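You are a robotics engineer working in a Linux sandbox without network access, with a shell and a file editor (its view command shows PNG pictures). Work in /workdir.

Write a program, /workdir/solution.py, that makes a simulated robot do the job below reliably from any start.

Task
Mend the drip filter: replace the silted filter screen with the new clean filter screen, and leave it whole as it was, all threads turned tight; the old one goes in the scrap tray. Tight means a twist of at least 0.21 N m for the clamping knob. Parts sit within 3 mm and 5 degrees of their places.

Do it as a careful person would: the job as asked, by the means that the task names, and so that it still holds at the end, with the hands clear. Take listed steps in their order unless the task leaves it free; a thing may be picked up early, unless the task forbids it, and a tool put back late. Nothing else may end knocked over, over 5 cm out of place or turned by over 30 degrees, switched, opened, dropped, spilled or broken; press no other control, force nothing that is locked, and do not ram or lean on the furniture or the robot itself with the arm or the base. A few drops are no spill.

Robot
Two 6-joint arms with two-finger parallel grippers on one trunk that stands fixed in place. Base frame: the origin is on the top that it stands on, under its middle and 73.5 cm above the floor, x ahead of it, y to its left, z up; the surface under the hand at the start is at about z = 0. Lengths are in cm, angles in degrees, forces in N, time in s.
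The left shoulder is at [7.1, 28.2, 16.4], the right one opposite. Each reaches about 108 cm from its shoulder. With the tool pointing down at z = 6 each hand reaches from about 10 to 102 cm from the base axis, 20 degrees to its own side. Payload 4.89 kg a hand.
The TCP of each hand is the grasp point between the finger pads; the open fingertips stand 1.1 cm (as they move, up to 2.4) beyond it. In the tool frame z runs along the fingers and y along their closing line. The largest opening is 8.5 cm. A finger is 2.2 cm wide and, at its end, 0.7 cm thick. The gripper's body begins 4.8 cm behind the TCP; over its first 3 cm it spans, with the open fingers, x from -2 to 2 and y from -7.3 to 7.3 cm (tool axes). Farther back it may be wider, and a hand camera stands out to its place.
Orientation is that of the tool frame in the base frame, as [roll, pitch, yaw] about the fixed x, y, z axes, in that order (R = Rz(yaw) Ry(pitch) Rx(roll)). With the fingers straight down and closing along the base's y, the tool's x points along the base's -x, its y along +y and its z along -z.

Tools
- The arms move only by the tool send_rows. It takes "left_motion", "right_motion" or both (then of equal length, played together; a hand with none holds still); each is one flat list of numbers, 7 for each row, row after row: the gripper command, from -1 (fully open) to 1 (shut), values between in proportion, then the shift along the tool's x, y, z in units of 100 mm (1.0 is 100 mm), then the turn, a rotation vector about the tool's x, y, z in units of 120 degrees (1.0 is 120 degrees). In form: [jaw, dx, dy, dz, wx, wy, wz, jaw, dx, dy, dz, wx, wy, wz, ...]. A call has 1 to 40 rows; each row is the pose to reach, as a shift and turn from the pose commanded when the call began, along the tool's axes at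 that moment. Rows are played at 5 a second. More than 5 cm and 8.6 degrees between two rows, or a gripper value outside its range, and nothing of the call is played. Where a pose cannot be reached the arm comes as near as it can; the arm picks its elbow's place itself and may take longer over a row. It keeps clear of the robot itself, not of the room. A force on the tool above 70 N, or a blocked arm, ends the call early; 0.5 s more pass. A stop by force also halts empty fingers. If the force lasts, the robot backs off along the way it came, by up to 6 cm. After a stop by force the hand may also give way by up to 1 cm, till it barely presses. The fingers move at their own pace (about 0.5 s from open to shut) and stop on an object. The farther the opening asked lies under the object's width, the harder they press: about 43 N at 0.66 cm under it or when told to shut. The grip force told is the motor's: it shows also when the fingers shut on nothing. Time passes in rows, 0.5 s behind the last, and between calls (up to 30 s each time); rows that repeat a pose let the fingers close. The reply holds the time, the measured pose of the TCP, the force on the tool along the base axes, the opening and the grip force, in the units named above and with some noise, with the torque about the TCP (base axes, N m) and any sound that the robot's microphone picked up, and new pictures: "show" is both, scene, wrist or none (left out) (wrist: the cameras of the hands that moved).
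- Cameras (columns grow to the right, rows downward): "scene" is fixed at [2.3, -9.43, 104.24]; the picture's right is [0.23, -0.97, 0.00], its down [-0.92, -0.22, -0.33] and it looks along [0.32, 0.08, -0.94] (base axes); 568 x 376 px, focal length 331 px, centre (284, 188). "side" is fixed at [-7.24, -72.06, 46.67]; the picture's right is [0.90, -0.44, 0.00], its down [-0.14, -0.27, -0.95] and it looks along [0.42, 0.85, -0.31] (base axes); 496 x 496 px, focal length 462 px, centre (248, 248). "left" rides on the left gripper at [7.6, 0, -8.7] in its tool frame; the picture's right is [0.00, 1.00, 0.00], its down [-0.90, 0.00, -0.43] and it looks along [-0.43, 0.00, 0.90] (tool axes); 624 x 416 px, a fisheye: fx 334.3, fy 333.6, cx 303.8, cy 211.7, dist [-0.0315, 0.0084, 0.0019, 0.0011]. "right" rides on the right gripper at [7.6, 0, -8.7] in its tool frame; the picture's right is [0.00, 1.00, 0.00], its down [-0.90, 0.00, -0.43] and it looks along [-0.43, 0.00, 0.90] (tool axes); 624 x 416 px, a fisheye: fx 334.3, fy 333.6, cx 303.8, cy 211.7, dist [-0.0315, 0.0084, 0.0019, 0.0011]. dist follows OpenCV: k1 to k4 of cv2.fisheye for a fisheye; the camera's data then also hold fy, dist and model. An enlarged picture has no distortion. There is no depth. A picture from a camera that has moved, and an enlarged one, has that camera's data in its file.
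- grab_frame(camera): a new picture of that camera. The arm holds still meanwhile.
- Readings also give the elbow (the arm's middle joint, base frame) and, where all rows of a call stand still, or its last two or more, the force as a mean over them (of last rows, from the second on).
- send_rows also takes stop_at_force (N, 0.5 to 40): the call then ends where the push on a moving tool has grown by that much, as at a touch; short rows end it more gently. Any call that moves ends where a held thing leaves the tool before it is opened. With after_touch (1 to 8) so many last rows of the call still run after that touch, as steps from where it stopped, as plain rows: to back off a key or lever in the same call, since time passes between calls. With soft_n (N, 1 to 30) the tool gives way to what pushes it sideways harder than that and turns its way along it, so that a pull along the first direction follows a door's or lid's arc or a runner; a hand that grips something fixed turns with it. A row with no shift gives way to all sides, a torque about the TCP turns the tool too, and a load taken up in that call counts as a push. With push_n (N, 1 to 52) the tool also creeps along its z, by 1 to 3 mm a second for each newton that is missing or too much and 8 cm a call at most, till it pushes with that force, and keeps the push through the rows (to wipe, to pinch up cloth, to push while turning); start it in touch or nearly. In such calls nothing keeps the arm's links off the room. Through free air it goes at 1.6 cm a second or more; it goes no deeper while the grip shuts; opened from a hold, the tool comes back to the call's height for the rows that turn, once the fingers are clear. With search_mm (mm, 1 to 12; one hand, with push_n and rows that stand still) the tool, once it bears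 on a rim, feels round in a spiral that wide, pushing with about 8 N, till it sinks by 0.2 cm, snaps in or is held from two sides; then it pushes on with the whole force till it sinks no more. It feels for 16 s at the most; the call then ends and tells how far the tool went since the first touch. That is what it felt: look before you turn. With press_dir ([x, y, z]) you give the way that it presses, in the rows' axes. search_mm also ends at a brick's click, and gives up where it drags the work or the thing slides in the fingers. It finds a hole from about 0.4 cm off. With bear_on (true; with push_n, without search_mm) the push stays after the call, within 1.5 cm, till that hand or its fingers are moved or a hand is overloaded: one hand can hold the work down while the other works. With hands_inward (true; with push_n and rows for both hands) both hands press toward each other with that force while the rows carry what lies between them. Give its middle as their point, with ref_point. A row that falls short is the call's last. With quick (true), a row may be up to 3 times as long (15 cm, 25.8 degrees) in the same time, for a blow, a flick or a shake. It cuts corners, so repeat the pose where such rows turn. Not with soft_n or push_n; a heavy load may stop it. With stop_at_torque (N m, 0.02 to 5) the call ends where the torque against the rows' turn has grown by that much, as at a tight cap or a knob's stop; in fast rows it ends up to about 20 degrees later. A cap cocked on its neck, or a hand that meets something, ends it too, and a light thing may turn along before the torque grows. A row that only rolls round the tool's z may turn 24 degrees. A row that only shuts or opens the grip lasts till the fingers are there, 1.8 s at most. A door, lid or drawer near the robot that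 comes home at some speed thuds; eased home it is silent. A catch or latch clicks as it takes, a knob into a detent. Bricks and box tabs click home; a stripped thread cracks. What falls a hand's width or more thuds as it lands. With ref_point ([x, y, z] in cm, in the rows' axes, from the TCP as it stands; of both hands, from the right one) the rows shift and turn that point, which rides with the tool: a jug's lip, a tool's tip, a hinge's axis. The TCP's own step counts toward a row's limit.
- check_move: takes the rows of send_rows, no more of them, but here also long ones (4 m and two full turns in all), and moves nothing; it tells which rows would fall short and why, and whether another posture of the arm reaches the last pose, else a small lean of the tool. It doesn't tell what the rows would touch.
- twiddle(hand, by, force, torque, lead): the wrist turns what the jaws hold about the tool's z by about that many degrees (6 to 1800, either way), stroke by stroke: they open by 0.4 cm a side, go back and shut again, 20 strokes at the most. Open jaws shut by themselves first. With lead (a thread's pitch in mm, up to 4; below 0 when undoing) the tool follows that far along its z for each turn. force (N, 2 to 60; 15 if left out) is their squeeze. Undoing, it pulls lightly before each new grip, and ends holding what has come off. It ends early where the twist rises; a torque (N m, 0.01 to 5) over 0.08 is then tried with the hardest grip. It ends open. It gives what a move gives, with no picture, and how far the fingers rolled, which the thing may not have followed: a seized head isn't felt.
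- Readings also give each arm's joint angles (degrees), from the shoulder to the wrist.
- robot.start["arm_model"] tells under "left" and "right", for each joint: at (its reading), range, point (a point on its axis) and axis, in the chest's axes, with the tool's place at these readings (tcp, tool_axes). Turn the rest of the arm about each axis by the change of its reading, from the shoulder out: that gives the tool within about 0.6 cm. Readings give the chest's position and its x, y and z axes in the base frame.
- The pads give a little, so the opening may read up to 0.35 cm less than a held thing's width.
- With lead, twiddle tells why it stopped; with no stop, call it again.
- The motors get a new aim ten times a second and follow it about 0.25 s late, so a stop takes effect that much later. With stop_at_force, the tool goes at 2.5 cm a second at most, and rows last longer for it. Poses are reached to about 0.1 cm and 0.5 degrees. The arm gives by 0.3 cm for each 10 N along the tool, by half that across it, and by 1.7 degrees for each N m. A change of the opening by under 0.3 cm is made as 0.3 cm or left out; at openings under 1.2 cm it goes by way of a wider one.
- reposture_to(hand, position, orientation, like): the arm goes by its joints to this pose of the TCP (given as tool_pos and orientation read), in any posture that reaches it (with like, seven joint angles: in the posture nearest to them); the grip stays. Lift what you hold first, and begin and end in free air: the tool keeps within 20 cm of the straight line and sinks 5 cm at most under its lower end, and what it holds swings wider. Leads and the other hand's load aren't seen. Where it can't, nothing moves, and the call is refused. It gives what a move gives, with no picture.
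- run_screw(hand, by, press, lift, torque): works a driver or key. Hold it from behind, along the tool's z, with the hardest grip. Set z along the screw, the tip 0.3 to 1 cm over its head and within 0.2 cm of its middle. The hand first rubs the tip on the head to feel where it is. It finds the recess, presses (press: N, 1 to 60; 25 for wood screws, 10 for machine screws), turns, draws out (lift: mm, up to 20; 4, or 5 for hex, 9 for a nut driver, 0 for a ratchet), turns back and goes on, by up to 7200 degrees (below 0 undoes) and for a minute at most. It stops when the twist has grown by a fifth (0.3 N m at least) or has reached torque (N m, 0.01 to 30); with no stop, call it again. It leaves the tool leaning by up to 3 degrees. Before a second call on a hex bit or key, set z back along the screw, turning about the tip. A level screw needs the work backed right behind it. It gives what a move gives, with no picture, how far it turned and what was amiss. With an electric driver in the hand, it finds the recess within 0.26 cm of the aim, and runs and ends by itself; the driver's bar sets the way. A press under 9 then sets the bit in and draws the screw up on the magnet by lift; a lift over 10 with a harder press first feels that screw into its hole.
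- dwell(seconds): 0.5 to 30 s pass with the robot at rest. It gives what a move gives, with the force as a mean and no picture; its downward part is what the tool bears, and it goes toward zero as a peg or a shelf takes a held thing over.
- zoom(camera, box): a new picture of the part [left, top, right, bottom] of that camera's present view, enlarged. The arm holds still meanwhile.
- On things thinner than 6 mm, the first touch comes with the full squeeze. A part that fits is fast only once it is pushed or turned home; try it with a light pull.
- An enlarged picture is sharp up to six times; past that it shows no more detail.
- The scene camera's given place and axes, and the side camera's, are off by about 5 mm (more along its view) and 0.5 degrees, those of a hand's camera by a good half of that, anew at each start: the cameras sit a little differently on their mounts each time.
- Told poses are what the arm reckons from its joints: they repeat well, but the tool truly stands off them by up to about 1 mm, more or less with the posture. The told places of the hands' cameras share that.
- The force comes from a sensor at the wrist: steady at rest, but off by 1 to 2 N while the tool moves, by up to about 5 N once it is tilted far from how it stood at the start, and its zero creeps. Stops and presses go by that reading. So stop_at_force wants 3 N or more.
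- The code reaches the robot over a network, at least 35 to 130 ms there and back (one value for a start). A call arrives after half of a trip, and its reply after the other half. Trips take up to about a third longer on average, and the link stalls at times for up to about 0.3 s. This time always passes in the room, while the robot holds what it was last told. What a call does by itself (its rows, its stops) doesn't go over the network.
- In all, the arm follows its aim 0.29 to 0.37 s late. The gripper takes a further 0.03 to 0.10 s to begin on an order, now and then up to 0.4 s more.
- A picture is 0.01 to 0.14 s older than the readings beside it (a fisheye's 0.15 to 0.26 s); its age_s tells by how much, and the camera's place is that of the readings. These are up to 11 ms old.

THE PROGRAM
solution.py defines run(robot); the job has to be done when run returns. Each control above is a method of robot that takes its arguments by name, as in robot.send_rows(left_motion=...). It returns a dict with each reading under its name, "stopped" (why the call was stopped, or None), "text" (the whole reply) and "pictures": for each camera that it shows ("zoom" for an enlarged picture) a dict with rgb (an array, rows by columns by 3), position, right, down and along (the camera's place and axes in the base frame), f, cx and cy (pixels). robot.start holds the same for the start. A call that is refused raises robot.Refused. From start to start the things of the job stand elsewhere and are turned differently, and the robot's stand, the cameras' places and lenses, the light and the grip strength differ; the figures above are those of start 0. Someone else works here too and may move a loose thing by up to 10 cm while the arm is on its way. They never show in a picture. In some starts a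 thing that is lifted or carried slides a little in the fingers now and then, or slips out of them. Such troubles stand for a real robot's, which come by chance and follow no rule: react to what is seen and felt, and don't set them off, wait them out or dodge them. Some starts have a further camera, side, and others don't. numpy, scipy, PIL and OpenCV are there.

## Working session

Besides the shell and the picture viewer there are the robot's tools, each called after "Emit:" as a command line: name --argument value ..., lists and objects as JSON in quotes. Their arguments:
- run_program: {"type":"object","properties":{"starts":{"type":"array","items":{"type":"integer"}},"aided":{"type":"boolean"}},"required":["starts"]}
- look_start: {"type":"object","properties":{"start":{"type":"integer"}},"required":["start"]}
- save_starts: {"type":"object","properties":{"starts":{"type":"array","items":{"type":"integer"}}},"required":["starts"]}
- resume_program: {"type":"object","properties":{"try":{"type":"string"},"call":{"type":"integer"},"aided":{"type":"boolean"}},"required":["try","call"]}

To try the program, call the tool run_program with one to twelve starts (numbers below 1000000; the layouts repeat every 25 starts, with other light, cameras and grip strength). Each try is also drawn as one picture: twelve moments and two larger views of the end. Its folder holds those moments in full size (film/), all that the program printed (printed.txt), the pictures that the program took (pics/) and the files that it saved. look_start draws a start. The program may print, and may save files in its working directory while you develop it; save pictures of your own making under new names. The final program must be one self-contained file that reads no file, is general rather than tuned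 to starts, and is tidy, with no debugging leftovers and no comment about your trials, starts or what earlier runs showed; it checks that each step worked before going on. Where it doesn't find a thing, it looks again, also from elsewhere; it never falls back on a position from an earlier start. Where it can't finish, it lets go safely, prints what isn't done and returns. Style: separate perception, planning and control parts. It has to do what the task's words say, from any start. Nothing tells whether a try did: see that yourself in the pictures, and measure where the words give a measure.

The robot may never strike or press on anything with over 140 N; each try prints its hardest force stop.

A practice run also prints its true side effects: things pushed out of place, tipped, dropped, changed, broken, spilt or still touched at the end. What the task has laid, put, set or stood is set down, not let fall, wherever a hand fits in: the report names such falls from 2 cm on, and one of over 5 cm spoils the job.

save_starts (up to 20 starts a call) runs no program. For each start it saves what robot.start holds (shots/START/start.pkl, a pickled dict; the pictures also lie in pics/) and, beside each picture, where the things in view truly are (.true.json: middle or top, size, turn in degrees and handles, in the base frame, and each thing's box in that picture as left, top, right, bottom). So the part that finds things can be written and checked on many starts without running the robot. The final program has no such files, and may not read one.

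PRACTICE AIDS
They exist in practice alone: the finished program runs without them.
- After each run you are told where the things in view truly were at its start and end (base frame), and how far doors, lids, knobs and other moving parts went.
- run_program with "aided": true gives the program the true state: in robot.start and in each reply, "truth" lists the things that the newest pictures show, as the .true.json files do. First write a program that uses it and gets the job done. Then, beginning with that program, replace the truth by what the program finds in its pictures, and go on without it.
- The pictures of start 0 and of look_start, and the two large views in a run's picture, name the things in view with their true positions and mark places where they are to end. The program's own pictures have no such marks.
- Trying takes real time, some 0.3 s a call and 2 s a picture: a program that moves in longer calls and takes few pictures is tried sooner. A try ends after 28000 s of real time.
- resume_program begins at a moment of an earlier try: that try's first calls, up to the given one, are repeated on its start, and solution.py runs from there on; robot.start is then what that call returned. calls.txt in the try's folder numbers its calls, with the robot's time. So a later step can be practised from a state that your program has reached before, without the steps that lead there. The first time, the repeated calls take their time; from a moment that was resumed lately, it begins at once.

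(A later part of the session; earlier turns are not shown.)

```bash
cd /workdir && cat src/10_geometry.py src/20_vision.py
```

```text
"""Replaces the screen of a drip filter.

The filter is a stack on a threaded rod: screen, pressure cone, housing, clamping knob.
The left arm takes the stack apart, lays the silted screen in the scrap tray, builds the
stack up again round the clean screen and tightens the knob. Lengths are in cm.
"""
import contextlib
import itertools
from dataclasses import dataclass, field, replace

import cv2
import numpy as np
from scipy.optimize import least_squares
from scipy.spatial.transform import Rotation

# ======================================================================================
# Geometry, and what is known of the parts
# ======================================================================================

UP = np.array([0.0, 0.0, 1.0])
UPRIGHT = 30.0  # a part that tilts less than this counts as standing


class Trouble(Exception):
    """A step that did not work."""


class OutOfReach(Trouble):
    """The arm cannot take a pose."""

    def __init__(self, pose):
        super().__init__(f"the hand cannot get to {np.round(pose.p, 1)} that way")
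        self.pose = pose


class Slipped(Trouble):
    """The held part has left the fingers."""


def unit(v):
    v = np.asarray(v, float)
    return v / np.maximum(np.linalg.norm(v, axis=-1, keepdims=True), 1e-9)


def rotation(degrees_vector):
    return Rotation.from_rotvec(np.asarray(degrees_vector, float), degrees=True).as_matrix()


def rotation_vector(matrix):
    return Rotation.from_matrix(matrix).as_rotvec(degrees=True)


def rotation_onto(a, b):
    """The least rotation that takes the direction a to the direction b."""
    normal = np.cross(a, b)
    if np.linalg.norm(normal) < 1e-9:
        return np.eye(3) if np.dot(a, b) > 0 else rotation(180 * unit(np.cross(a, [0.6, 0.8, 0.1])))
    return rotation(unit(normal) * angle_between(a, b))


def angle_between(a, b):
    return float(np.degrees(np.arccos(np.clip(np.dot(unit(a), unit(b)), -1, 1))))


def heading(degrees):
    return np.array([np.cos(np.radians(degrees)), np.sin(np.radians(degrees)), 0.0])


def heading_of(v):
    return float(np.degrees(np.arctan2(v[1], v[0])))


def at_height(point, z):
    return np.array([point[0], point[1], z], float)


def level_distance(a, b):
    return float(np.hypot(a[0] - b[0], a[1] - b[1]))


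@dataclass
class Pose:
    p: np.ndarray
    R: np.ndarray = field(default_factory=lambda: np.eye(3))

    def __matmul__(self, other):
        return Pose(self.p + self.R @ other.p, self.R @ other.R)

    def inverse(self):
        return Pose(-self.R.T @ self.p, self.R.T)

    def apply(self, points):
        return np.asarray(points, float) @ self.R.T + self.p

    def shifted(self, shift):
        return Pose(self.p + np.asarray(shift, float), self.R)

    def turned(self, matrix, about):
        return Pose(about + matrix @ (self.p - about), matrix @ self.R)

    def toward(self, other, share):
        turn = rotation_vector(self.R.T @ other.R)
        return Pose(self.p + share * (other.p - self.p), self.R @ rotation(share * turn))

    def turn_to(self, other):
        return float(np.linalg.norm(rotation_vector(self.R.T @ other.R)))

    @property
    def axis(self):
        return self.R[:, 2]

    @property
    def tilt(self):
        return angle_between(self.axis, UP)


@dataclass(eq=False)
class Shape:
    """A round part. Its frame stands at the middle of its underside, z along its axis."""
    name: str
    colour: str
    profile: tuple      # its outside, as (radius, height) from the bottom up
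    rims: tuple         # circular edges that show in pictures, as (radius, height)
    bore: float = 0.0
    seat: float = 0.0   # height of its underside when it is in its place
    grip: float = 0.0   # how far over its underside the TCP holds it from above
    pinch: float = 0.0  # how far over its underside it is pinched when it has fallen over
    lobes: float = 0.0  # relative depth of six lobes round the outside

    @property
    def height(self):
        return self.profile[-1][1]

    @property
    def radius(self):
        return max(r for r, _ in self.profile)

    @property
    def is_long(self):
        return self.height > 2 * self.radius

    def middle(self, pose):
        return pose.apply([0, 0, self.height / 2])

    def top(self, pose):
        return pose.apply([0, 0, self.height])

    def posed(self, middle, axis, spin=0.0):
        R = rotation_onto(UP, unit(axis)) @ rotation(spin * UP)
        return Pose(np.asarray(middle, float) - R[:, 2] * self.height / 2, R)

    def flipped(self, pose):
        return pose.turned(rotation(180 * pose.R[:, 0]), self.middle(pose))

    def wall(self, heights):
        return np.interp(heights, [h for _, h in self.profile], [r for r, _ in self.profile])

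    def lobed(self, radius, angles):
        return radius * (1 + self.lobes * np.cos(6 * angles) * (radius > self.radius / 1.5))

    def ring(self, radius, height, angles):
        r = self.lobed(radius, angles)
        return np.stack([r * np.cos(angles), r * np.sin(angles), height + 0 * angles], axis=1)

    def outline(self, count=24):
        angles = np.linspace(0, 2 * np.pi, count, endpoint=False)
        return np.concatenate([self.ring(r, h, angles) for r, h in self.profile])

    def edges(self, eye, count=72):
        """Points on the rims, and on the flanks if the eye looks from the side; and the edges' directions."""
        angles = (np.arange(count) + 0.5) * 2 * np.pi / count
        points = np.concatenate([self.ring(r, h, angles) for r, h in self.rims])
        directions = unit(np.concatenate([self.ring(r, h, angles + 0.01) for r, h in self.rims]) - points)
        off_axis = np.hypot(eye[0], eye[1])
        if self.lobes or off_axis < max(abs(eye[2] - self.height / 2), 2 * self.radius):
            return points, directions
        heights = np.repeat(np.linspace(0.1, self.height - 0.1, int(5 * self.height)), 2)
        grazing = np.arctan2(eye[1], eye[0]) + np.resize([-1, 1], len(heights)) * np.arccos(self.radius / off_axis)
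        flanks, ahead = (self.ring(self.wall(h), h, grazing) for h in (heights, heights + 0.01))
        return np.concatenate([points, flanks]), np.concatenate([directions, unit(ahead - flanks)])

    def contains(self, points, skin=0.015):
        r, h = np.hypot(points[..., 0], points[..., 1]), points[..., 2]
        wall = self.lobed(self.wall(h), np.arctan2(points[..., 1], points[..., 0])) if self.lobes else self.wall(h)
        return (h > skin) & (h < self.height - skin) & (r < wall - skin) & (r > self.bore + skin)


KNOB = Shape("clamping knob", "orange", ((1.045, 0), (1.045, 0.37), (1.712, 0.38), (1.69, 1.48), (1.612, 1.6)),
             ((0.434, 1.6), (1.612, 1.6), (1.712, 0.38), (1.045, 0), (0.517, 0)),
             bore=0.434, seat=16.7, grip=2.55, pinch=0.75, lobes=0.107)
HOUSING = Shape("housing", "grey", ((2.796, 0), (2.812, 9.89), (2.408, 10.3)),
                ((0.473, 10.3), (2.408, 10.3), (2.812, 9.89), (2.796, 0), (2.48, 0)),
                bore=0.473, seat=6.4, grip=8.2, pinch=7.6)
CONE = Shape("pressure cone", "yellow", ((1.703, 0), (1.703, 0.896), (1.102, 1.6)),
             ((0.463, 1.6), (1.102, 1.6), (1.703, 0.896), (1.703, 0), (0.62, 0)),
             bore=0.463, seat=14.4, grip=2.5, pinch=0.5)
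CLEAN, SILTED = (Shape(name, colour,
                       ((1.79, 0), (1.79, 1.165), (1.70, 1.17), (1.70, 6.83), (1.794, 6.835), (1.80, 7.94), (1.76, 8)),
                       ((0.459, 8), (1.80, 7.94), (1.794, 6.835), (1.79, 1.165), (1.79, 0), (0.615, 0), (0.459, 0)),
                       bore=0.459, seat=6.4, grip=7.5, pinch=6.0)
                 for name, colour in (("clean screen", "blue"), ("silted screen", "brown")))
ROD = Shape("rod", "pale", ((0.39, 0), (0.39, 11.41), (0.30, 11.5)), ((0.30, 11.5), (0.39, 11.41)), seat=6.4)
CUP = Shape("cup of the filter head", "grey", ((3.4, 0), (3.4, 1.5)), ((3.4, 1.5), (2.95, 1.5)), bore=2.95, seat=6.4)
KNOB_BORE = replace(KNOB, rims=KNOB.rims[:1])

ROD_TIP = ROD.seat + ROD.height
PITCH = 0.125
BOARD_TOP, PLATE_TOP, TRAY_FLOOR, TRAY_RIM = 0.9, 1.4, 1.3, 3.4
PLATE_HALF, TRAY_HALF = np.array([10.5, 5.5]), np.array([6.5, 5.5])
PIPE_HEIGHT, PIPE_REACH, COLLAR_PLACE, COLLAR_RADIUS = 4.3, 11.4, 7.2, 1.7
LEAFLET_WIDTH = 42.0


# ======================================================================================
# Perception: cameras and the fitting of shapes to edges
# ======================================================================================


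FAINT_EDGE = 10.0
WOOD_RGB = np.array([205.0, 175.0, 113.0])
COLOURS = {  # ranges of hue, saturation and value, once the board's wood shows as WOOD_RGB
    "wood": [((31, 68), (0.17, 0.68), (0.35, 2))],
    "green": [((78, 170), (0.10, 0.6), (0.25, 2))],
    "blue": [((195, 245), (0.25, 2), (0.12, 2))],
    "red": [((-20, 12), (0.45, 2), (0.2, 2))],
    "orange": [((11, 30), (0.4, 2), (0.42, 2)), ((11, 41), (0.68, 2), (0.5, 2))],
    "yellow": [((43, 66), (0.7, 2), (0.3, 2)), ((51, 68), (0.36, 2), (0.72, 2))],
    "brown": [((5, 42), (0.4, 2), (-1, 0.42)), ((15, 34), (0.5, 2), (-1, 0.64))],
    "grey": [((-90, 330), (-1, 0.11), (-1, 2)), ((-90, 70), (-1, 0.24), (-1, 2)), ((180, 330), (-1, 0.26), (-1, 2)),
             ((-90, 70), (-1, 0.5), (-1, 0.45))],
    "pale": [((-90, 330), (-1, 0.11), (0.45, 2)), ((-90, 70), (-1, 0.18), (0.45, 2)), ((180, 330), (-1, 0.22), (0.45, 2))],
}


def camera_pose(picture):
    axes = np.array([picture["right"], picture["down"], picture["along"]], float).T
    return Pose(np.array(picture["position"], float), Rotation.from_matrix(axes).as_matrix())


class View:
    """A picture with its camera. `mount` is the true camera's pose in the told one's frame."""

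    def __init__(self, picture, mount=None, gain=1.0):
        self.picture, self.mount, self.gain = picture, mount, gain
        self.rgb = picture["rgb"]
        self.told = camera_pose(picture)
        self.pose = self.told if mount is None else self.told @ mount
        self.focal = np.array([picture["f"], picture.get("fy", picture["f"])], float)
        self.centre = np.array([picture["cx"], picture["cy"]], float)
        self.dist = np.array(picture["dist"], float) if picture.get("model") == "fisheye" else None
        self.size = np.array(self.rgb.shape[1::-1])
        self.smooth = cv2.GaussianBlur(self.rgb.astype(np.float32), (0, 0), 1.0)
        self._tensors, self._colours = {}, {}

    def shrunk(self, factor):
        """The same view with fewer pixels."""
        rgb = cv2.resize(self.rgb, None, fx=factor, fy=factor, interpolation=cv2.INTER_AREA)
        (f, fy), (cx, cy) = self.focal * factor, (self.centre + 0.5) * factor - 0.5
        return View({**self.picture, "rgb": rgb, "f": f, "fy": fy, "cx": cx, "cy": cy}, self.mount, self.gain)

    def _bend(self, angle):
        return angle * (1 + sum(k * angle ** (2 * i + 2) for i, k in enumerate(self.dist)))

    def project(self, points, pose=None):
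        pose = pose or self.pose
        q = (np.asarray(points, float) - pose.p) @ pose.R
        if self.dist is None:
            flat = q[..., :2] / np.maximum(q[..., 2:], 0.1)
        else:
            r = np.maximum(np.linalg.norm(q[..., :2], axis=-1, keepdims=True), 1e-9)
            flat = q[..., :2] / r * self._bend(np.minimum(np.arctan2(r, q[..., 2:]), 1.5))
        return self.centre + self.focal * flat

    def rays(self, pixels):
        flat = (np.asarray(pixels, float) - self.centre) / self.focal
        r = np.maximum(np.linalg.norm(flat, axis=-1, keepdims=True), 1e-9)
        if self.dist is None:
            angle = np.arctan(r)
        else:
            table = np.linspace(0, 1.5, 600)
            angle = np.interp(r, self._bend(table), table)
        return np.concatenate([flat / r * np.sin(angle), np.cos(angle)], axis=-1) @ self.pose.R.T

    def on_level(self, pixels, z):
        rays = self.rays(pixels)
        return self.pose.p + rays * (z - self.pose.p[2]) / np.minimum(rays[..., 2:], -1e-3)

    def shows(self, pixels, margin=3):
        return np.all((pixels >= margin) & (pixels < self.size - margin), axis=-1)

    def scale_at(self, point):
        """Pixels per cm at a point."""
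        return self.focal[0] / np.linalg.norm(point - self.pose.p)

    def edge_tensor(self, blur):
        """The direction of the colour gradient as (cos 2a, sin 2a), fading where it is faint."""
        if blur not in self._tensors:
            dx, dy = (cv2.Scharr(self.smooth, cv2.CV_32F, *order) / 32 for order in ((1, 0), (0, 1)))
            xx, yy, xy = (cv2.GaussianBlur((a * b).sum(axis=2), (0, 0), blur)
                          for a, b in ((dx, dx), (dy, dy), (dx, dy)))
            self._tensors[blur] = np.dstack([xx - yy, 2 * xy]) / (xx + yy + FAINT_EDGE / blur)[..., None]
        return self._tensors[blur]

    def colour(self, name):
        """For each pixel, how well it matches a named colour, from 0 to 1."""
        if name not in self._colours:
            hsv = cv2.cvtColor((self.smooth * self.gain / 255).astype(np.float32), cv2.COLOR_RGB2HSV)
            hsv[..., 0] = (hsv[..., 0] + 60) % 360 - 60
            depths = [np.minimum(hsv - low, high - hsv) for low, high in np.transpose(COLOURS[name], (0, 2, 1))]
            matches = np.clip(0.5 + np.array(depths) / (5, 0.08, 0.1), 0, 1).prod(axis=-1)
            self._colours[name] = matches.max(axis=0).astype(np.float32)
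        return self._colours[name]


def sample(image, pixels):
    pixels = np.asarray(pixels, np.float32)
    grid = pixels.reshape(len(pixels), -1, 2)
    values = cv2.remap(image, grid[..., 0], grid[..., 1], cv2.INTER_LINEAR, borderMode=cv2.BORDER_CONSTANT)
    return values.reshape(pixels.shape[:-1] + image.shape[2:])


def unhidden(points, eye, solids):
    """Which points the eye sees past the solids, given as (shape, pose)."""
    steps = np.geomspace(0.05, 11.0, 28)
    along = points[:, None] + steps[None, :, None] * unit(eye - points)[:, None]
    seen = np.ones(len(points), bool)
    for shape, pose in solids:
        seen &= ~shape.contains(pose.inverse().apply(along)).any(axis=1)
    return seen


def seen_edges(view, shape, pose, others=()):
    """The shape's edge points that show in a view: in its frame, as pixels, and their normals."""
    local, directions = shape.edges(pose.inverse().apply(view.pose.p))
    points = pose.apply(local)
    pixels = view.project(points)
    along = (view.project(pose.apply(local + 0.01 * directions)) - pixels) / 0.01
    keep = view.shows(pixels) & (np.linalg.norm(along, axis=1) > 0.35 * view.scale_at(shape.middle(pose)))
    keep[keep] = unhidden(points[keep], view.pose.p, [(shape, pose), *others])
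    return local[keep], pixels[keep], unit(np.stack([along[keep, 1], -along[keep, 0]], axis=1))


def edge_agreement(view, pixels, normals, blur):
    """For each pixel: near 1 on an edge that runs as expected, 0 on none, -1 on one across."""
    expected = np.stack([normals[:, 0] ** 2 - normals[:, 1] ** 2, 2 * normals[:, 0] * normals[:, 1]], axis=1)
    return (sample(view.edge_tensor(blur), pixels) * expected).sum(axis=-1)


def snap_to_edges(view, pixels, normals, reach):
    """The edges found along the normals, and how far to trust each."""
    offsets = np.arange(-reach - 1, reach + 1.01, 0.5)
    colours = sample(view.smooth, pixels[:, None] + offsets[None, :, None] * normals[:, None])
    slope = np.linalg.norm(colours[:, 2:] - colours[:, :-2], axis=2)
    offsets = offsets[2:-2]
    before, here, after = slope[:, :-2], slope[:, 1:-1], slope[:, 2:]
    merit = np.sqrt(here) * np.exp(-0.5 * (offsets / reach) ** 2) * ((here > before) & (here >= after))
    pick = (np.arange(len(pixels)), merit.argmax(axis=1))
    bend = np.minimum(before[pick] - 2 * here[pick] + after[pick], -1e-6)
    offset = offsets[pick[1]] + 0.25 * np.clip((before[pick] - after[pick]) / bend, -1, 1)
    found = pixels + offset[:, None] * normals
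    trust = np.minimum(here[pick] / 8, 1) * (merit[pick] > 0)
    return found, trust * np.clip(edge_agreement(view, found, normals, 1.0) * 2, 0, 1)


@dataclass
class Fit:
    pose: Pose
    score: float = 0.0  # the share of the expected edge points that lie where the pose puts them
    count: int = 0      # how many such points are expected

    @property
    def evidence(self):
        return (self.score - 0.45) * self.count


def nudged(shape, pose, change):
    """The pose after a shift along the base's axes and a turn about the shape's own."""
    return pose.turned(rotation(pose.R @ change[3:]), shape.middle(pose)).shifted(change[:3])


def scored(views, shape, pose, others=()):
    hits = []
    for view in views:
        _, pixels, normals = seen_edges(view, shape, pose, others)
        if len(pixels) < 30:
            return Fit(pose)
        found, trust = snap_to_edges(view, pixels, normals, 4)
        slack = max(1.2, 0.025 * view.scale_at(shape.middle(pose)))
        hits.extend(trust * np.exp(-0.5 * (np.linalg.norm(found - pixels, axis=1) / slack) ** 2))
    return Fit(pose, float(np.mean(hits)), len(hits))


def refine(views, shape, pose, freedom, others=(), reaches=(10, 6, 4, 3)):
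    """Draws a pose onto the edges. `freedom` holds how far each of its six numbers may be off."""
    freedom = np.asarray(freedom, float)
    first, change = pose, np.zeros(6)
    for reach in reaches:
        terms = []
        for view in views:
            local, pixels, normals = seen_edges(view, shape, pose, others)
            if len(local) < 30:
                return Fit(pose)
            terms.append((view, local, normals, *snap_to_edges(view, pixels, normals, reach)))

        def misfit(scaled):
            trial = nudged(shape, first, scaled * freedom)
            gaps = [((view.project(trial.apply(local)) - found) * normals).sum(axis=1) * trust
                    for view, local, normals, found, trust in terms]
            gaps = np.concatenate(gaps) / (reach / 4)
            return np.concatenate([np.sign(gaps) * np.sqrt(np.log1p(gaps ** 2)), 2 * scaled])

        change = least_squares(misfit, change, max_nfev=8).x
        pose = nudged(shape, first, change * freedom)
    return scored(views, shape, pose, others)


def agreement(view, shape, pose, shifts, others=(), blur=3.0):
    """How well the edges in a view agree with the pose, after each of many small shifts."""
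    local, _, normals = seen_edges(view, shape, pose, others)
    if len(local) < 30:
        return np.full(len(shifts), -1.0)
    return edge_agreement(view, view.project(pose.apply(local) + shifts[:, None]), normals, blur).mean(axis=1)


def colour_share(view, shape, pose, shifts=np.zeros((1, 3))):
    """How much of the shape's two ends has the shape's colour, after each of the shifts."""
    angles = np.linspace(0, 2 * np.pi, 8, endpoint=False)
    ends = np.concatenate([shape.ring(0.55 * shape.radius, h, angles) for h in (0.3, shape.height - 0.3)])
    return sample(view.colour(shape.colour), view.project(pose.apply(ends) + shifts[:, None])).mean(axis=1)


def peaks(places, scores, count, apart, least=-np.inf):
    """The indices of the best scores at places that lie apart."""
    scores, found = scores.copy(), []
    while len(found) < count and scores.max() > least:
        found.append(int(scores.argmax()))
        scores[np.linalg.norm(places - places[found[-1]], axis=1) < apart] = -np.inf
    return found


def best_of(candidates, count):
    """The poses of the best of some (merit, pose)."""
    return [pose for _, pose in sorted(candidates, key=lambda candidate: -candidate[0])[:count]]


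def shift_grid(first, second, half, step):
    steps = np.arange(-half, half + step / 2, step)
    return np.array([a * np.asarray(first) + b * np.asarray(second) for a in steps for b in steps])


def best_fit(view, shape, guesses, shifts, freedom, others=(), tries=3):
    """The best fit near any of the guesses."""
    candidates = []
    for guess in guesses:
        merits = agreement(view, shape, guess, shifts, others)
        candidates += [(merits[i], guess.shifted(shifts[i])) for i in peaks(shifts, merits, 2, 0.25)]
    return max((refine([view], shape, pose, freedom, others) for pose in best_of(candidates, tries)),
               key=lambda fit: fit.score)
```

```bash
cd /workdir && cat src/30_things.py src/50_arm.py
```

```text
# ======================================================================================
# Perception: the things on the bench
# ======================================================================================

BENCH = ((4.0, 64.0), (-48.0, 66.0))  # where things are looked for: the ranges of x and y


def grid(xs, ys, z=0.0):
    return np.array([(x, y, z) for x in xs for y in ys], float)


def bench_grid(step):
    return grid(*(np.arange(low, high, step) for low, high in BENCH))


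def white_balance(view):
    """The gain that gives the board, the commonest warm colour on the bench, its known look."""
    colours = sample(view.smooth, view.project(bench_grid(1.0)))
    hue, saturation, _ = cv2.cvtColor(colours[None] / 255, cv2.COLOR_RGB2HSV)[0].T
    warm = colours[(hue > 20) & (hue < 52) & (saturation > 0.28)]
    if len(warm) < 200:
        raise Trouble("the board is not in view")
    return WOOD_RGB / np.median(warm, axis=0)


def largest_patch(view, colour, z, step=0.4):
    """The points of the bench, at that height, that make up the largest patch of a colour."""
    xs, ys = (np.arange(low, high, step) for low, high in BENCH)
    points = grid(xs, ys, z).reshape(len(xs), len(ys), 3)
    mask = (sample(view.colour(colour), view.project(points)) > 0.5).astype(np.uint8)
    count, labels = cv2.connectedComponents(cv2.morphologyEx(mask, cv2.MORPH_OPEN, np.ones((3, 3))))
    if count < 2:
        return points[:0, 0]
    return points[labels == 1 + np.bincount(labels.ravel())[1:].argmax()]


def find_board(view):
    """The board's middle and half sizes."""
    patch = largest_patch(view, "wood", BOARD_TOP)
    if len(patch) < 5000:
        raise Trouble("the board is not in view")
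    middle, size, yaw = cv2.minAreaRect(patch[:, :2].astype(np.float32))
    return Pose(at_height(middle, 0), rotation(yaw * UP)), np.array(size) / 2


def match_plan(view, plan, places, yaws):
    """Scores a plan of (colour, weight, points) at each place; returns the scores and best yaws."""
    scores = [sum(weight * sample(view.colour(colour), view.project(places[:, None] + turned)).mean(axis=1)
                  for colour, weight, points in plan for turned in [points @ rotation(yaw * UP).T])
              for yaw in yaws]
    return np.max(scores, axis=0), np.asarray(yaws)[np.argmax(scores, axis=0)]


def find_plan(view, plan, least):
    """Where a thing stands that looks the same after half a turn; None if it is not in view."""
    places = bench_grid(1.25)
    scores, yaws = match_plan(view, plan, places, np.arange(0, 180, 12))
    best = scores.argmax()
    places = places[best] + shift_grid([1, 0, 0], [0, 1, 0], 2.0, 0.2)
    scores, yaws = match_plan(view, plan, places, yaws[best] + np.arange(-14, 15, 2))
    if scores.max() < least:
        return None
    near_best = scores > scores.max() - 0.01
    return Pose(places[near_best].mean(axis=0), rotation(yaws[near_best].mean() * UP))


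def frame_of(half, z):
    """Points round a rectangle."""
    steps = np.linspace(-1, 1, 7)
    return np.concatenate([grid(steps * half[0], (-half[1], half[1]), z), grid((-half[0], half[0]), steps * half[1], z)])


def mirrored(values):
    return [sign * value for value in values for sign in (-1, 1)]


HEAD_PLAN = (
    ("blue", 0.4, grid(mirrored([COLLAR_PLACE - 0.6, COLLAR_PLACE, COLLAR_PLACE + 0.6]), (-1.1, 0, 1.1), PIPE_HEIGHT + 0.6)),
    ("pale", 0.6, grid(np.linspace(-9.8, 9.8, 9), mirrored([3.8, 4.9]), PLATE_TOP)),
    ("pale", -0.5, frame_of(PLATE_HALF + 0.9, BOARD_TOP)),
)
TRAY_PLAN = (
    ("red", 1.0, frame_of(TRAY_HALF - 0.6, TRAY_RIM)),
    ("red", -0.6, frame_of(TRAY_HALF + 0.7, TRAY_RIM)),
)


def find_leaflet(view, board_end):
    """The middle of the foot of the pale leaflet that stands behind the board."""
    xs, ys = np.arange(board_end, board_end + 16, 0.5), np.arange(*BENCH[1], 0.5)
    pale = sample(view.colour("pale"), view.project(grid(xs, ys).reshape(len(xs), len(ys), 3)))
    span = int(LEAFLET_WIDTH / 0.5)
    first = np.convolve(pale.sum(axis=0), np.ones(span), "valid").argmax()
    rows = pale[:, first:first + span].mean(axis=1) > 0.35
    return np.array([xs[rows.argmax()] - 0.5, ys[first] + LEAFLET_WIDTH / 2, 0]) if rows.any() else None


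def spins(shape, step=12):
    return range(0, 60, step) if shape.lobes else (0,)


def spun(shape, pose):
    return [Pose(pose.p, pose.R @ rotation(spin * UP)) for spin in spins(shape)]


def fit_near(view, shape, pose, reach, rise=0.0, tilt=0.0, others=()):
    """The shape within `reach` of a pose, on the level; `rise` and `tilt` are its other play."""
    step = max(0.06, min(4.0 / view.scale_at(shape.middle(pose)), 0.3), reach / 20)
    shifts = shift_grid([1, 0, 0], [0, 1, 0], reach, step)
    freedom = (0.5, 0.5, rise, tilt, tilt, 10 * bool(shape.lobes))
    return best_fit(view, shape, spun(shape, pose), shifts, freedom, others)


def fit_held(view, shape, tool, expected):
    """A part in the fingers, which may have slid along the pads or swung between them."""
    shifts = shift_grid(tool.R[:, 0], tool.R[:, 2], 1.6, 0.1)
    shifts = np.concatenate([shifts + side * tool.R[:, 1] for side in (-0.1, 0, 0.1)])
    freedom = (0.3, 0.3, 0.3, 4, 4, 10 * bool(shape.lobes))
    holds, fits = [expected], [refine([view], shape, expected, freedom, reaches=(6, 4, 3))]
    if shape.is_long and angle_between(expected.axis, -tool.axis) < UPRIGHT:
        hanging = expected.shifted(2.2 * tool.axis)
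        holds += [hanging.turned(rotation(rock * tool.R[:, 0]), shape.top(hanging)) for rock in (0, -7, 7, -14, 14)]
    for hold in holds:
        guesses = [guess.turned(rotation(swing * tool.R[:, 1]), tool.p)
                   for guess in spun(shape, hold) for swing in (0, -5, 5, -11, 11, -18, 18)]
        fits.append(best_fit(view, shape, guesses, shifts, freedom, tries=4))
        if fits[-1].score > 0.62:
            break

    def merit(fit):
        moved = max(np.linalg.norm(fit.pose.p - expected.p), np.linalg.norm(shape.top(fit.pose) - shape.top(expected)))
        return fit.score - 0.06 * min(moved, 1.5)

    return max(fits, key=merit)


def all_axes():
    """Directions all round, closest together where they are level."""
    return [UP, -UP] + [np.cos(np.radians(tilt)) * UP + np.sin(np.radians(tilt)) * heading(yaw)
                        for tilt, step in ((15, 60), (40, 30), (68, 20), (90, 10), (112, 20), (140, 30), (165, 60))
                        for yaw in range(0, 360, step)]


def fit_anyhow(views, shape, middle, reach, others=()):
    """The shape in any posture near a point, from several views."""
    size = np.hypot(shape.height, 2 * shape.radius)
    coarse = [view.shrunk(min(1.0, 90 / size / view.scale_at(middle))) for view in views]
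    first, step = coarse[0], 2.0 / coarse[0].scale_at(middle)

    def slid(views, pose, shifts):
        merits = sum(agreement(view, shape, pose, shifts, others, 2.0) + 0.4 * colour_share(view, shape, pose, shifts)
                     for view in views)
        return merits.max(), pose.shifted(shifts[merits.argmax()])

    across = shift_grid(*rotation_onto(UP, unit(middle - first.pose.p))[:, :2].T, reach, step)
    guesses = [shape.posed(middle, axis, spin) for axis in all_axes() for spin in spins(shape, 20)]
    poses = best_of([slid([first], guess, across) for guess in guesses], 40)
    depths = np.arange(-4, 4, step)[:, None]
    poses = best_of([slid(coarse, pose, depths * unit(shape.middle(pose) - first.pose.p)) for pose in poses], 10)
    freedom = (1, 1, 1, 20, 20, 15 * bool(shape.lobes))
    fits = [refine(coarse, shape, pose, freedom, others, (8, 6, 4, 3)) for pose in poses]
    poses = best_of([(fit.evidence, fit.pose) for fit in fits], 3)
    poses += [shape.flipped(pose) for pose in poses[:2]]
    return max((refine(views, shape, pose, freedom, others, (14, 10, 6, 4, 3)) for pose in poses),
               key=lambda fit: fit.evidence if fit.count else -np.inf)


def solve_mount(sightings, first_guess):
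    """The camera's error on its mount, and the knob's top, from (view, pixel) sightings of it."""
    def unpack(x):
        return Pose(x[:3], rotation(x[3:6])), at_height(x[6:], KNOB.seat + KNOB.height)

    def misfit(x):
        mount, top = unpack(x)
        gaps = [(view.project(top, view.told @ mount) - pixel) / view.scale_at(top) for view, pixel in sightings]
        return np.concatenate([np.ravel(gaps) / 0.012, x[:3] / 0.3, x[3:6] / 0.35])

    result = least_squares(misfit, np.concatenate([np.zeros(6), first_guess[:2]]))
    return *unpack(result.x), 0.012 * float(np.sqrt(np.mean(result.fun[:-6] ** 2)))


def sightings(view, shape, places, lying=False):
    """The likeliest poses of the part resting at any of the places, as far as a wide picture tells."""
    angles = np.linspace(0, 2 * np.pi, 6, endpoint=False)
    ends = np.concatenate([shape.ring(0.6 * shape.radius, h, angles) for h in (0.6, shape.height - 0.3)])
    body = np.concatenate([shape.ring(0.6 * shape.radius, share * shape.height, angles) for share in (0.35, 0.65)])
    postures = [(Pose(np.zeros(3)), [0], shape.ring(shape.radius + 1.2, shape.height, angles))]
    if lying:
        around = frame_of((shape.height / 2 + 1.2, shape.radius + 1.2), shape.radius)
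        postures.append((shape.posed(shape.radius * UP, heading(0)), np.arange(0, 180, 12), around))
    found = []
    for posture, yaws, around in postures:
        inside = posture.apply(np.concatenate([ends, body]))
        plan = ((shape.colour, 1.0, posture.apply(ends)), (shape.colour, -0.7, around),
                *((name, -0.5, inside) for name in ("wood", "green", "red")))
        scores, turns = match_plan(view, plan, places, yaws)
        for i in peaks(places, scores, 16, 2.5, 0.0):
            pose = Pose(places[i], rotation(turns[i] * UP)) @ posture
            fit = fit_near(view, shape, pose, 1.6, tilt=6.0 * (pose.tilt > UPRIGHT))
            found.append((fit.pose, fit.score * (0.3 + colour_share(view, shape, fit.pose)[0]), scores[i]))
    if not found:
        return []
    poses, likeness, contrast = zip(*found)
    merits = np.where(np.greater(likeness, 0.22), np.add(likeness, 0.5 * np.array(contrast)), 0)
    return [poses[i] for i in peaks(np.array([shape.middle(pose) for pose in poses]), merits, 2, 2.0, 0.0)]


class Eye:
    """A hand's camera, with what has been learnt of its mount and its colours."""

    def __init__(self, robot, arm):
        self.robot, self.arm = robot, arm
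        self.lens = View(robot.start["pictures"][arm.side])
        self.in_tool = arm.pose.inverse() @ self.lens.told
        self.mount, self.gain = None, 1.0

    def _view(self, reply, name):
        """The reply's picture, with the camera's place reckoned from the tool's reading."""
        picture = reply["pictures"][name]
        place = self.arm.pose.p - camera_pose(picture).R @ self.in_tool.inverse().p
        return View({**picture, "position": place}, self.mount, self.gain)

    def wide(self):
        return self._view(self.robot.grab_frame(camera=self.arm.side), self.arm.side)

    def close_up(self, points, margin):
        """An enlarged picture of the points, with a margin in cm round them."""
        camera = self.arm.pose @ self.in_tool
        pixels = self.lens.project(points, camera)
        margin *= self.lens.focal[0] / np.linalg.norm(points - camera.p, axis=1).min()
        half = int(np.clip(np.ptp(pixels, axis=0).max() / 2 + margin, 52, self.lens.size.min() / 2))
        u, v = np.clip((pixels.min(axis=0) + pixels.max(axis=0)) / 2, half, self.lens.size - half).astype(int).tolist()
        return self._view(self.robot.zoom(camera=self.arm.side, box=[u - half, v - half, u + half, v + half]), "zoom")


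# ======================================================================================
# Control: one arm
# ======================================================================================

ROW_SHIFT, ROW_TURN, ROW_ROLL, MOST_ROWS = 4.0, 8.0, 22.0, 40
WIDEST = 8.5


class Arm:
    """Moves a hand through poses in the base frame and keeps its latest readings."""

    def __init__(self, robot, side):
        self.robot, self.side = robot, side
        self.linkage = Linkage(robot.start, side)
        self._read(robot.start)
        self.aim = self.pose
        self.opening = self.width

    def _read(self, reply):
        def reading(name):
            return np.array(reply[f"{self.side}_{name}"], float)

        R = Rotation.from_euler("xyz", reading("orientation"), degrees=True).as_matrix()
        self.pose = Pose(reading("tool_pos"), R)
        self.joints = reading("joint angles")
        self.width = float(reading("gripper_width"))
        self.force, self.moment = reading("contact_force"), reading("moment")

    def _order(self, control, **arguments):
        """Works one of the robot's controls; returns why it stopped, if it did."""
        try:
            reply = control(**arguments)
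        except self.robot.Refused as refusal:
            raise Trouble(f"the robot refused: {refusal}") from refusal
        self._read(reply)
        return reply["stopped"]

    def _play(self, steps, goal, **options):
        """Plays rows of (shift, turn) in the tool's axes; returns why they stopped, if they did."""
        jaw = 1 - 2 * self.opening / WIDEST
        rows = [float(x) for shift, turn in steps for x in (np.clip(jaw, -1, 1), *shift / 10, *turn / 120)]
        stopped = self._order(self.robot.send_rows, **{f"{self.side}_motion": rows}, **options)
        self.aim = self.pose if stopped or "push_n" in options else goal
        if stopped and "left the tool" in stopped:
            raise Slipped("the part slipped out of the fingers")
        return stopped

    def _trim_aim(self):
        """In free air, a lasting gap between aim and pose means that the aim has drifted."""
        gap = self.pose.p - self.aim.p
        turn = rotation_vector(self.pose.R @ self.aim.R.T)
        self.aim = Pose(self.pose.p - np.clip(gap, -0.04, 0.04), rotation(-np.clip(turn, -0.15, 0.15)) @ self.pose.R)

    def _line(self, goal, pace, rest, **options):
        shift = self.aim.R.T @ (goal.p - self.aim.p)
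        turn = rotation_vector(self.aim.R.T @ goal.R)
        count = int(max(np.linalg.norm(shift) / pace, np.linalg.norm(turn) / ROW_TURN)) + 1
        if count + rest > MOST_ROWS:
            halfway = self.aim.toward(goal, 0.5)
            return self._line(halfway, pace, 0, **options) or self._line(goal, pace, rest, **options)
        shares = [min(k / count, 1) for k in range(1, count + rest + 1)]
        return self._play([(shift * s, turn * s) for s in shares], goal, **options)

    def move(self, goal, pace=ROW_SHIFT, rest=1):
        """Goes straight to a pose through free air."""
        stopped = self._line(goal, pace, rest)
        if not stopped and not self.is_at(goal, 0.3):
            stopped = self._line(goal, pace, 3)
        self._trim_aim()
        if stopped:
            raise Trouble(f"the {self.side} hand was stopped: {stopped}")
        self._expect(goal)

    def _expect(self, goal):
        if not self.is_at(goal, 0.6):
            self._trim_aim()
            raise OutOfReach(goal)

    def settle(self, goal, pace=ROW_SHIFT):
        """Like move, but as exactly as the arm allows."""
        self.move(goal, pace, rest=2)
        for _ in range(2):
            if not self.is_at(goal, 0.07):
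                self.move(goal, pace, rest=2)

    def raise_to(self, z):
        if self.aim.p[2] < z - 0.3:
            self.move(Pose(at_height(self.aim.p, z), self.aim.R), pace=3.0)

    def is_at(self, goal, slack):
        return np.linalg.norm(self.pose.p - goal.p) < slack and self.pose.turn_to(goal) < 6 * slack

    def feel(self, goal, force=4.0, pace=0.4):
        """Goes slowly toward a pose; returns whether a touch ended that early."""
        touched = self._line(goal, pace, 1, stop_at_force=force)
        if not touched:
            self._expect(goal)
        return bool(touched)

    def roll(self, degrees, to=None, pace=ROW_ROLL, **options):
        """Turns the hand about its own axis, clockwise seen from behind, on its way to a point."""
        to = self.aim.p if to is None else to
        shift = self.aim.R.T @ (to - self.aim.p)
        count = int(abs(degrees) / pace) + 1
        steps = [(shift * k / count, degrees * UP * k / count) for k in range(1, count + 1)]
        return self._play(steps, Pose(to, self.aim.R @ rotation(degrees * UP)), **options)

    def follow(self, poses):
        steps = [self.aim.inverse() @ pose for pose in poses]
        if self._play([(step.p, rotation_vector(step.R)) for step in steps], poses[-1]):
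            raise Trouble("the hand was stopped")

    def stand(self, rows=2, **options):
        return self._play([(np.zeros(3), np.zeros(3))] * rows, self.aim, **options)

    def open(self, width):
        self.opening = min(width, WIDEST)
        self.stand(1)

    def shut(self):
        self.opening = 0.0
        self.stand(2)

    def can_reach(self, goal):
        """Asks the robot whether it would get straight to a pose without meeting itself."""
        step = self.aim.inverse() @ goal
        row = [float(x) for x in (0, *step.p / 10, *rotation_vector(step.R) / 120)]
        return "fall short" not in self.robot.check_move(**{f"{self.side}_motion": row})["text"]

    def wind_wrist(self, angle):
        """Rolls the hand until its last joint reads this angle."""
        if self.roll(self.joints[6] - angle):
            raise Trouble("the wrist was stopped")

    def twist_to(self, torque):
        """Turns what is between the fingers clockwise, stroke by stroke; returns whether it took that torque."""
        stopped = self._order(self.robot.twiddle, hand=self.side, by=180, force=30, torque=torque, lead=10 * PITCH)
        self.aim, self.opening = self.pose, self.width
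        return "torque asked" in (stopped or "")


class Pilot:
    """Takes the working hand, and what it holds, from place to place over the top of things."""

    def __init__(self, arm, planner):
        self.arm, self.planner = arm, planner
        self.load = None  # the held part
        self.hold = None  # its pose in the tool's frame

    @property
    def load_pose(self):
        return self.arm.pose @ self.hold

    @property
    def holds_from_above(self):
        return angle_between(self.hold.axis, -UP) < 20

    @property
    def holds_firmly(self):
        return self.holds_from_above and self.hold.p[2] < self.load.grip + 1.6

    def safe_z(self, R):
        """The TCP height at which the hand and its load clear everything, even if a long load slides."""
        middles, radii = hand_spheres(self.arm.width)
        lowest = ((middles @ R.T)[:, 2] - radii).min()
        if self.load:
            lowest = min(lowest, (self.hold.apply(self.load.outline()) @ R.T)[:, 2].min() - 1.8 * self.load.is_long)
        return SAFE_HEIGHT - lowest

    def rise(self):
        self.arm.raise_to(self.safe_z(self.arm.aim.R))

    def travel(self, goal):
        arm = self.arm
        if level_distance(arm.aim.p, goal.p) > 0.3 or not arm.is_at(Pose(arm.pose.p, goal.R), 0.3):
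            self.rise()
            high = Pose(at_height(goal.p, max(goal.p[2], self.safe_z(goal.R))), goal.R)
            for pose in self.planner.path(arm.aim, arm.joints, high):
                arm.move(Pose(at_height(pose.p, max(pose.p[2], self.safe_z(pose.R))), pose.R), rest=0)
        if arm.aim.p[2] - goal.p[2] > 3 and not arm.can_reach(goal):
            raise OutOfReach(goal)
        arm.settle(goal, pace=3.0)

    def hover(self, goal):
        self.travel(Pose(at_height(goal.p, self.safe_z(goal.R)), goal.R))

    def look_at(self, target, offset=(0, 0), z=0.0, part=None):
        """Goes to a safe height over a point, with the TCP so far ahead of it and beside it."""
        z = max(z, self.safe_z(pointing_down()))
        self.travel(self.planner.viewpoint(target, z, offset, self.arm.width, part))
```

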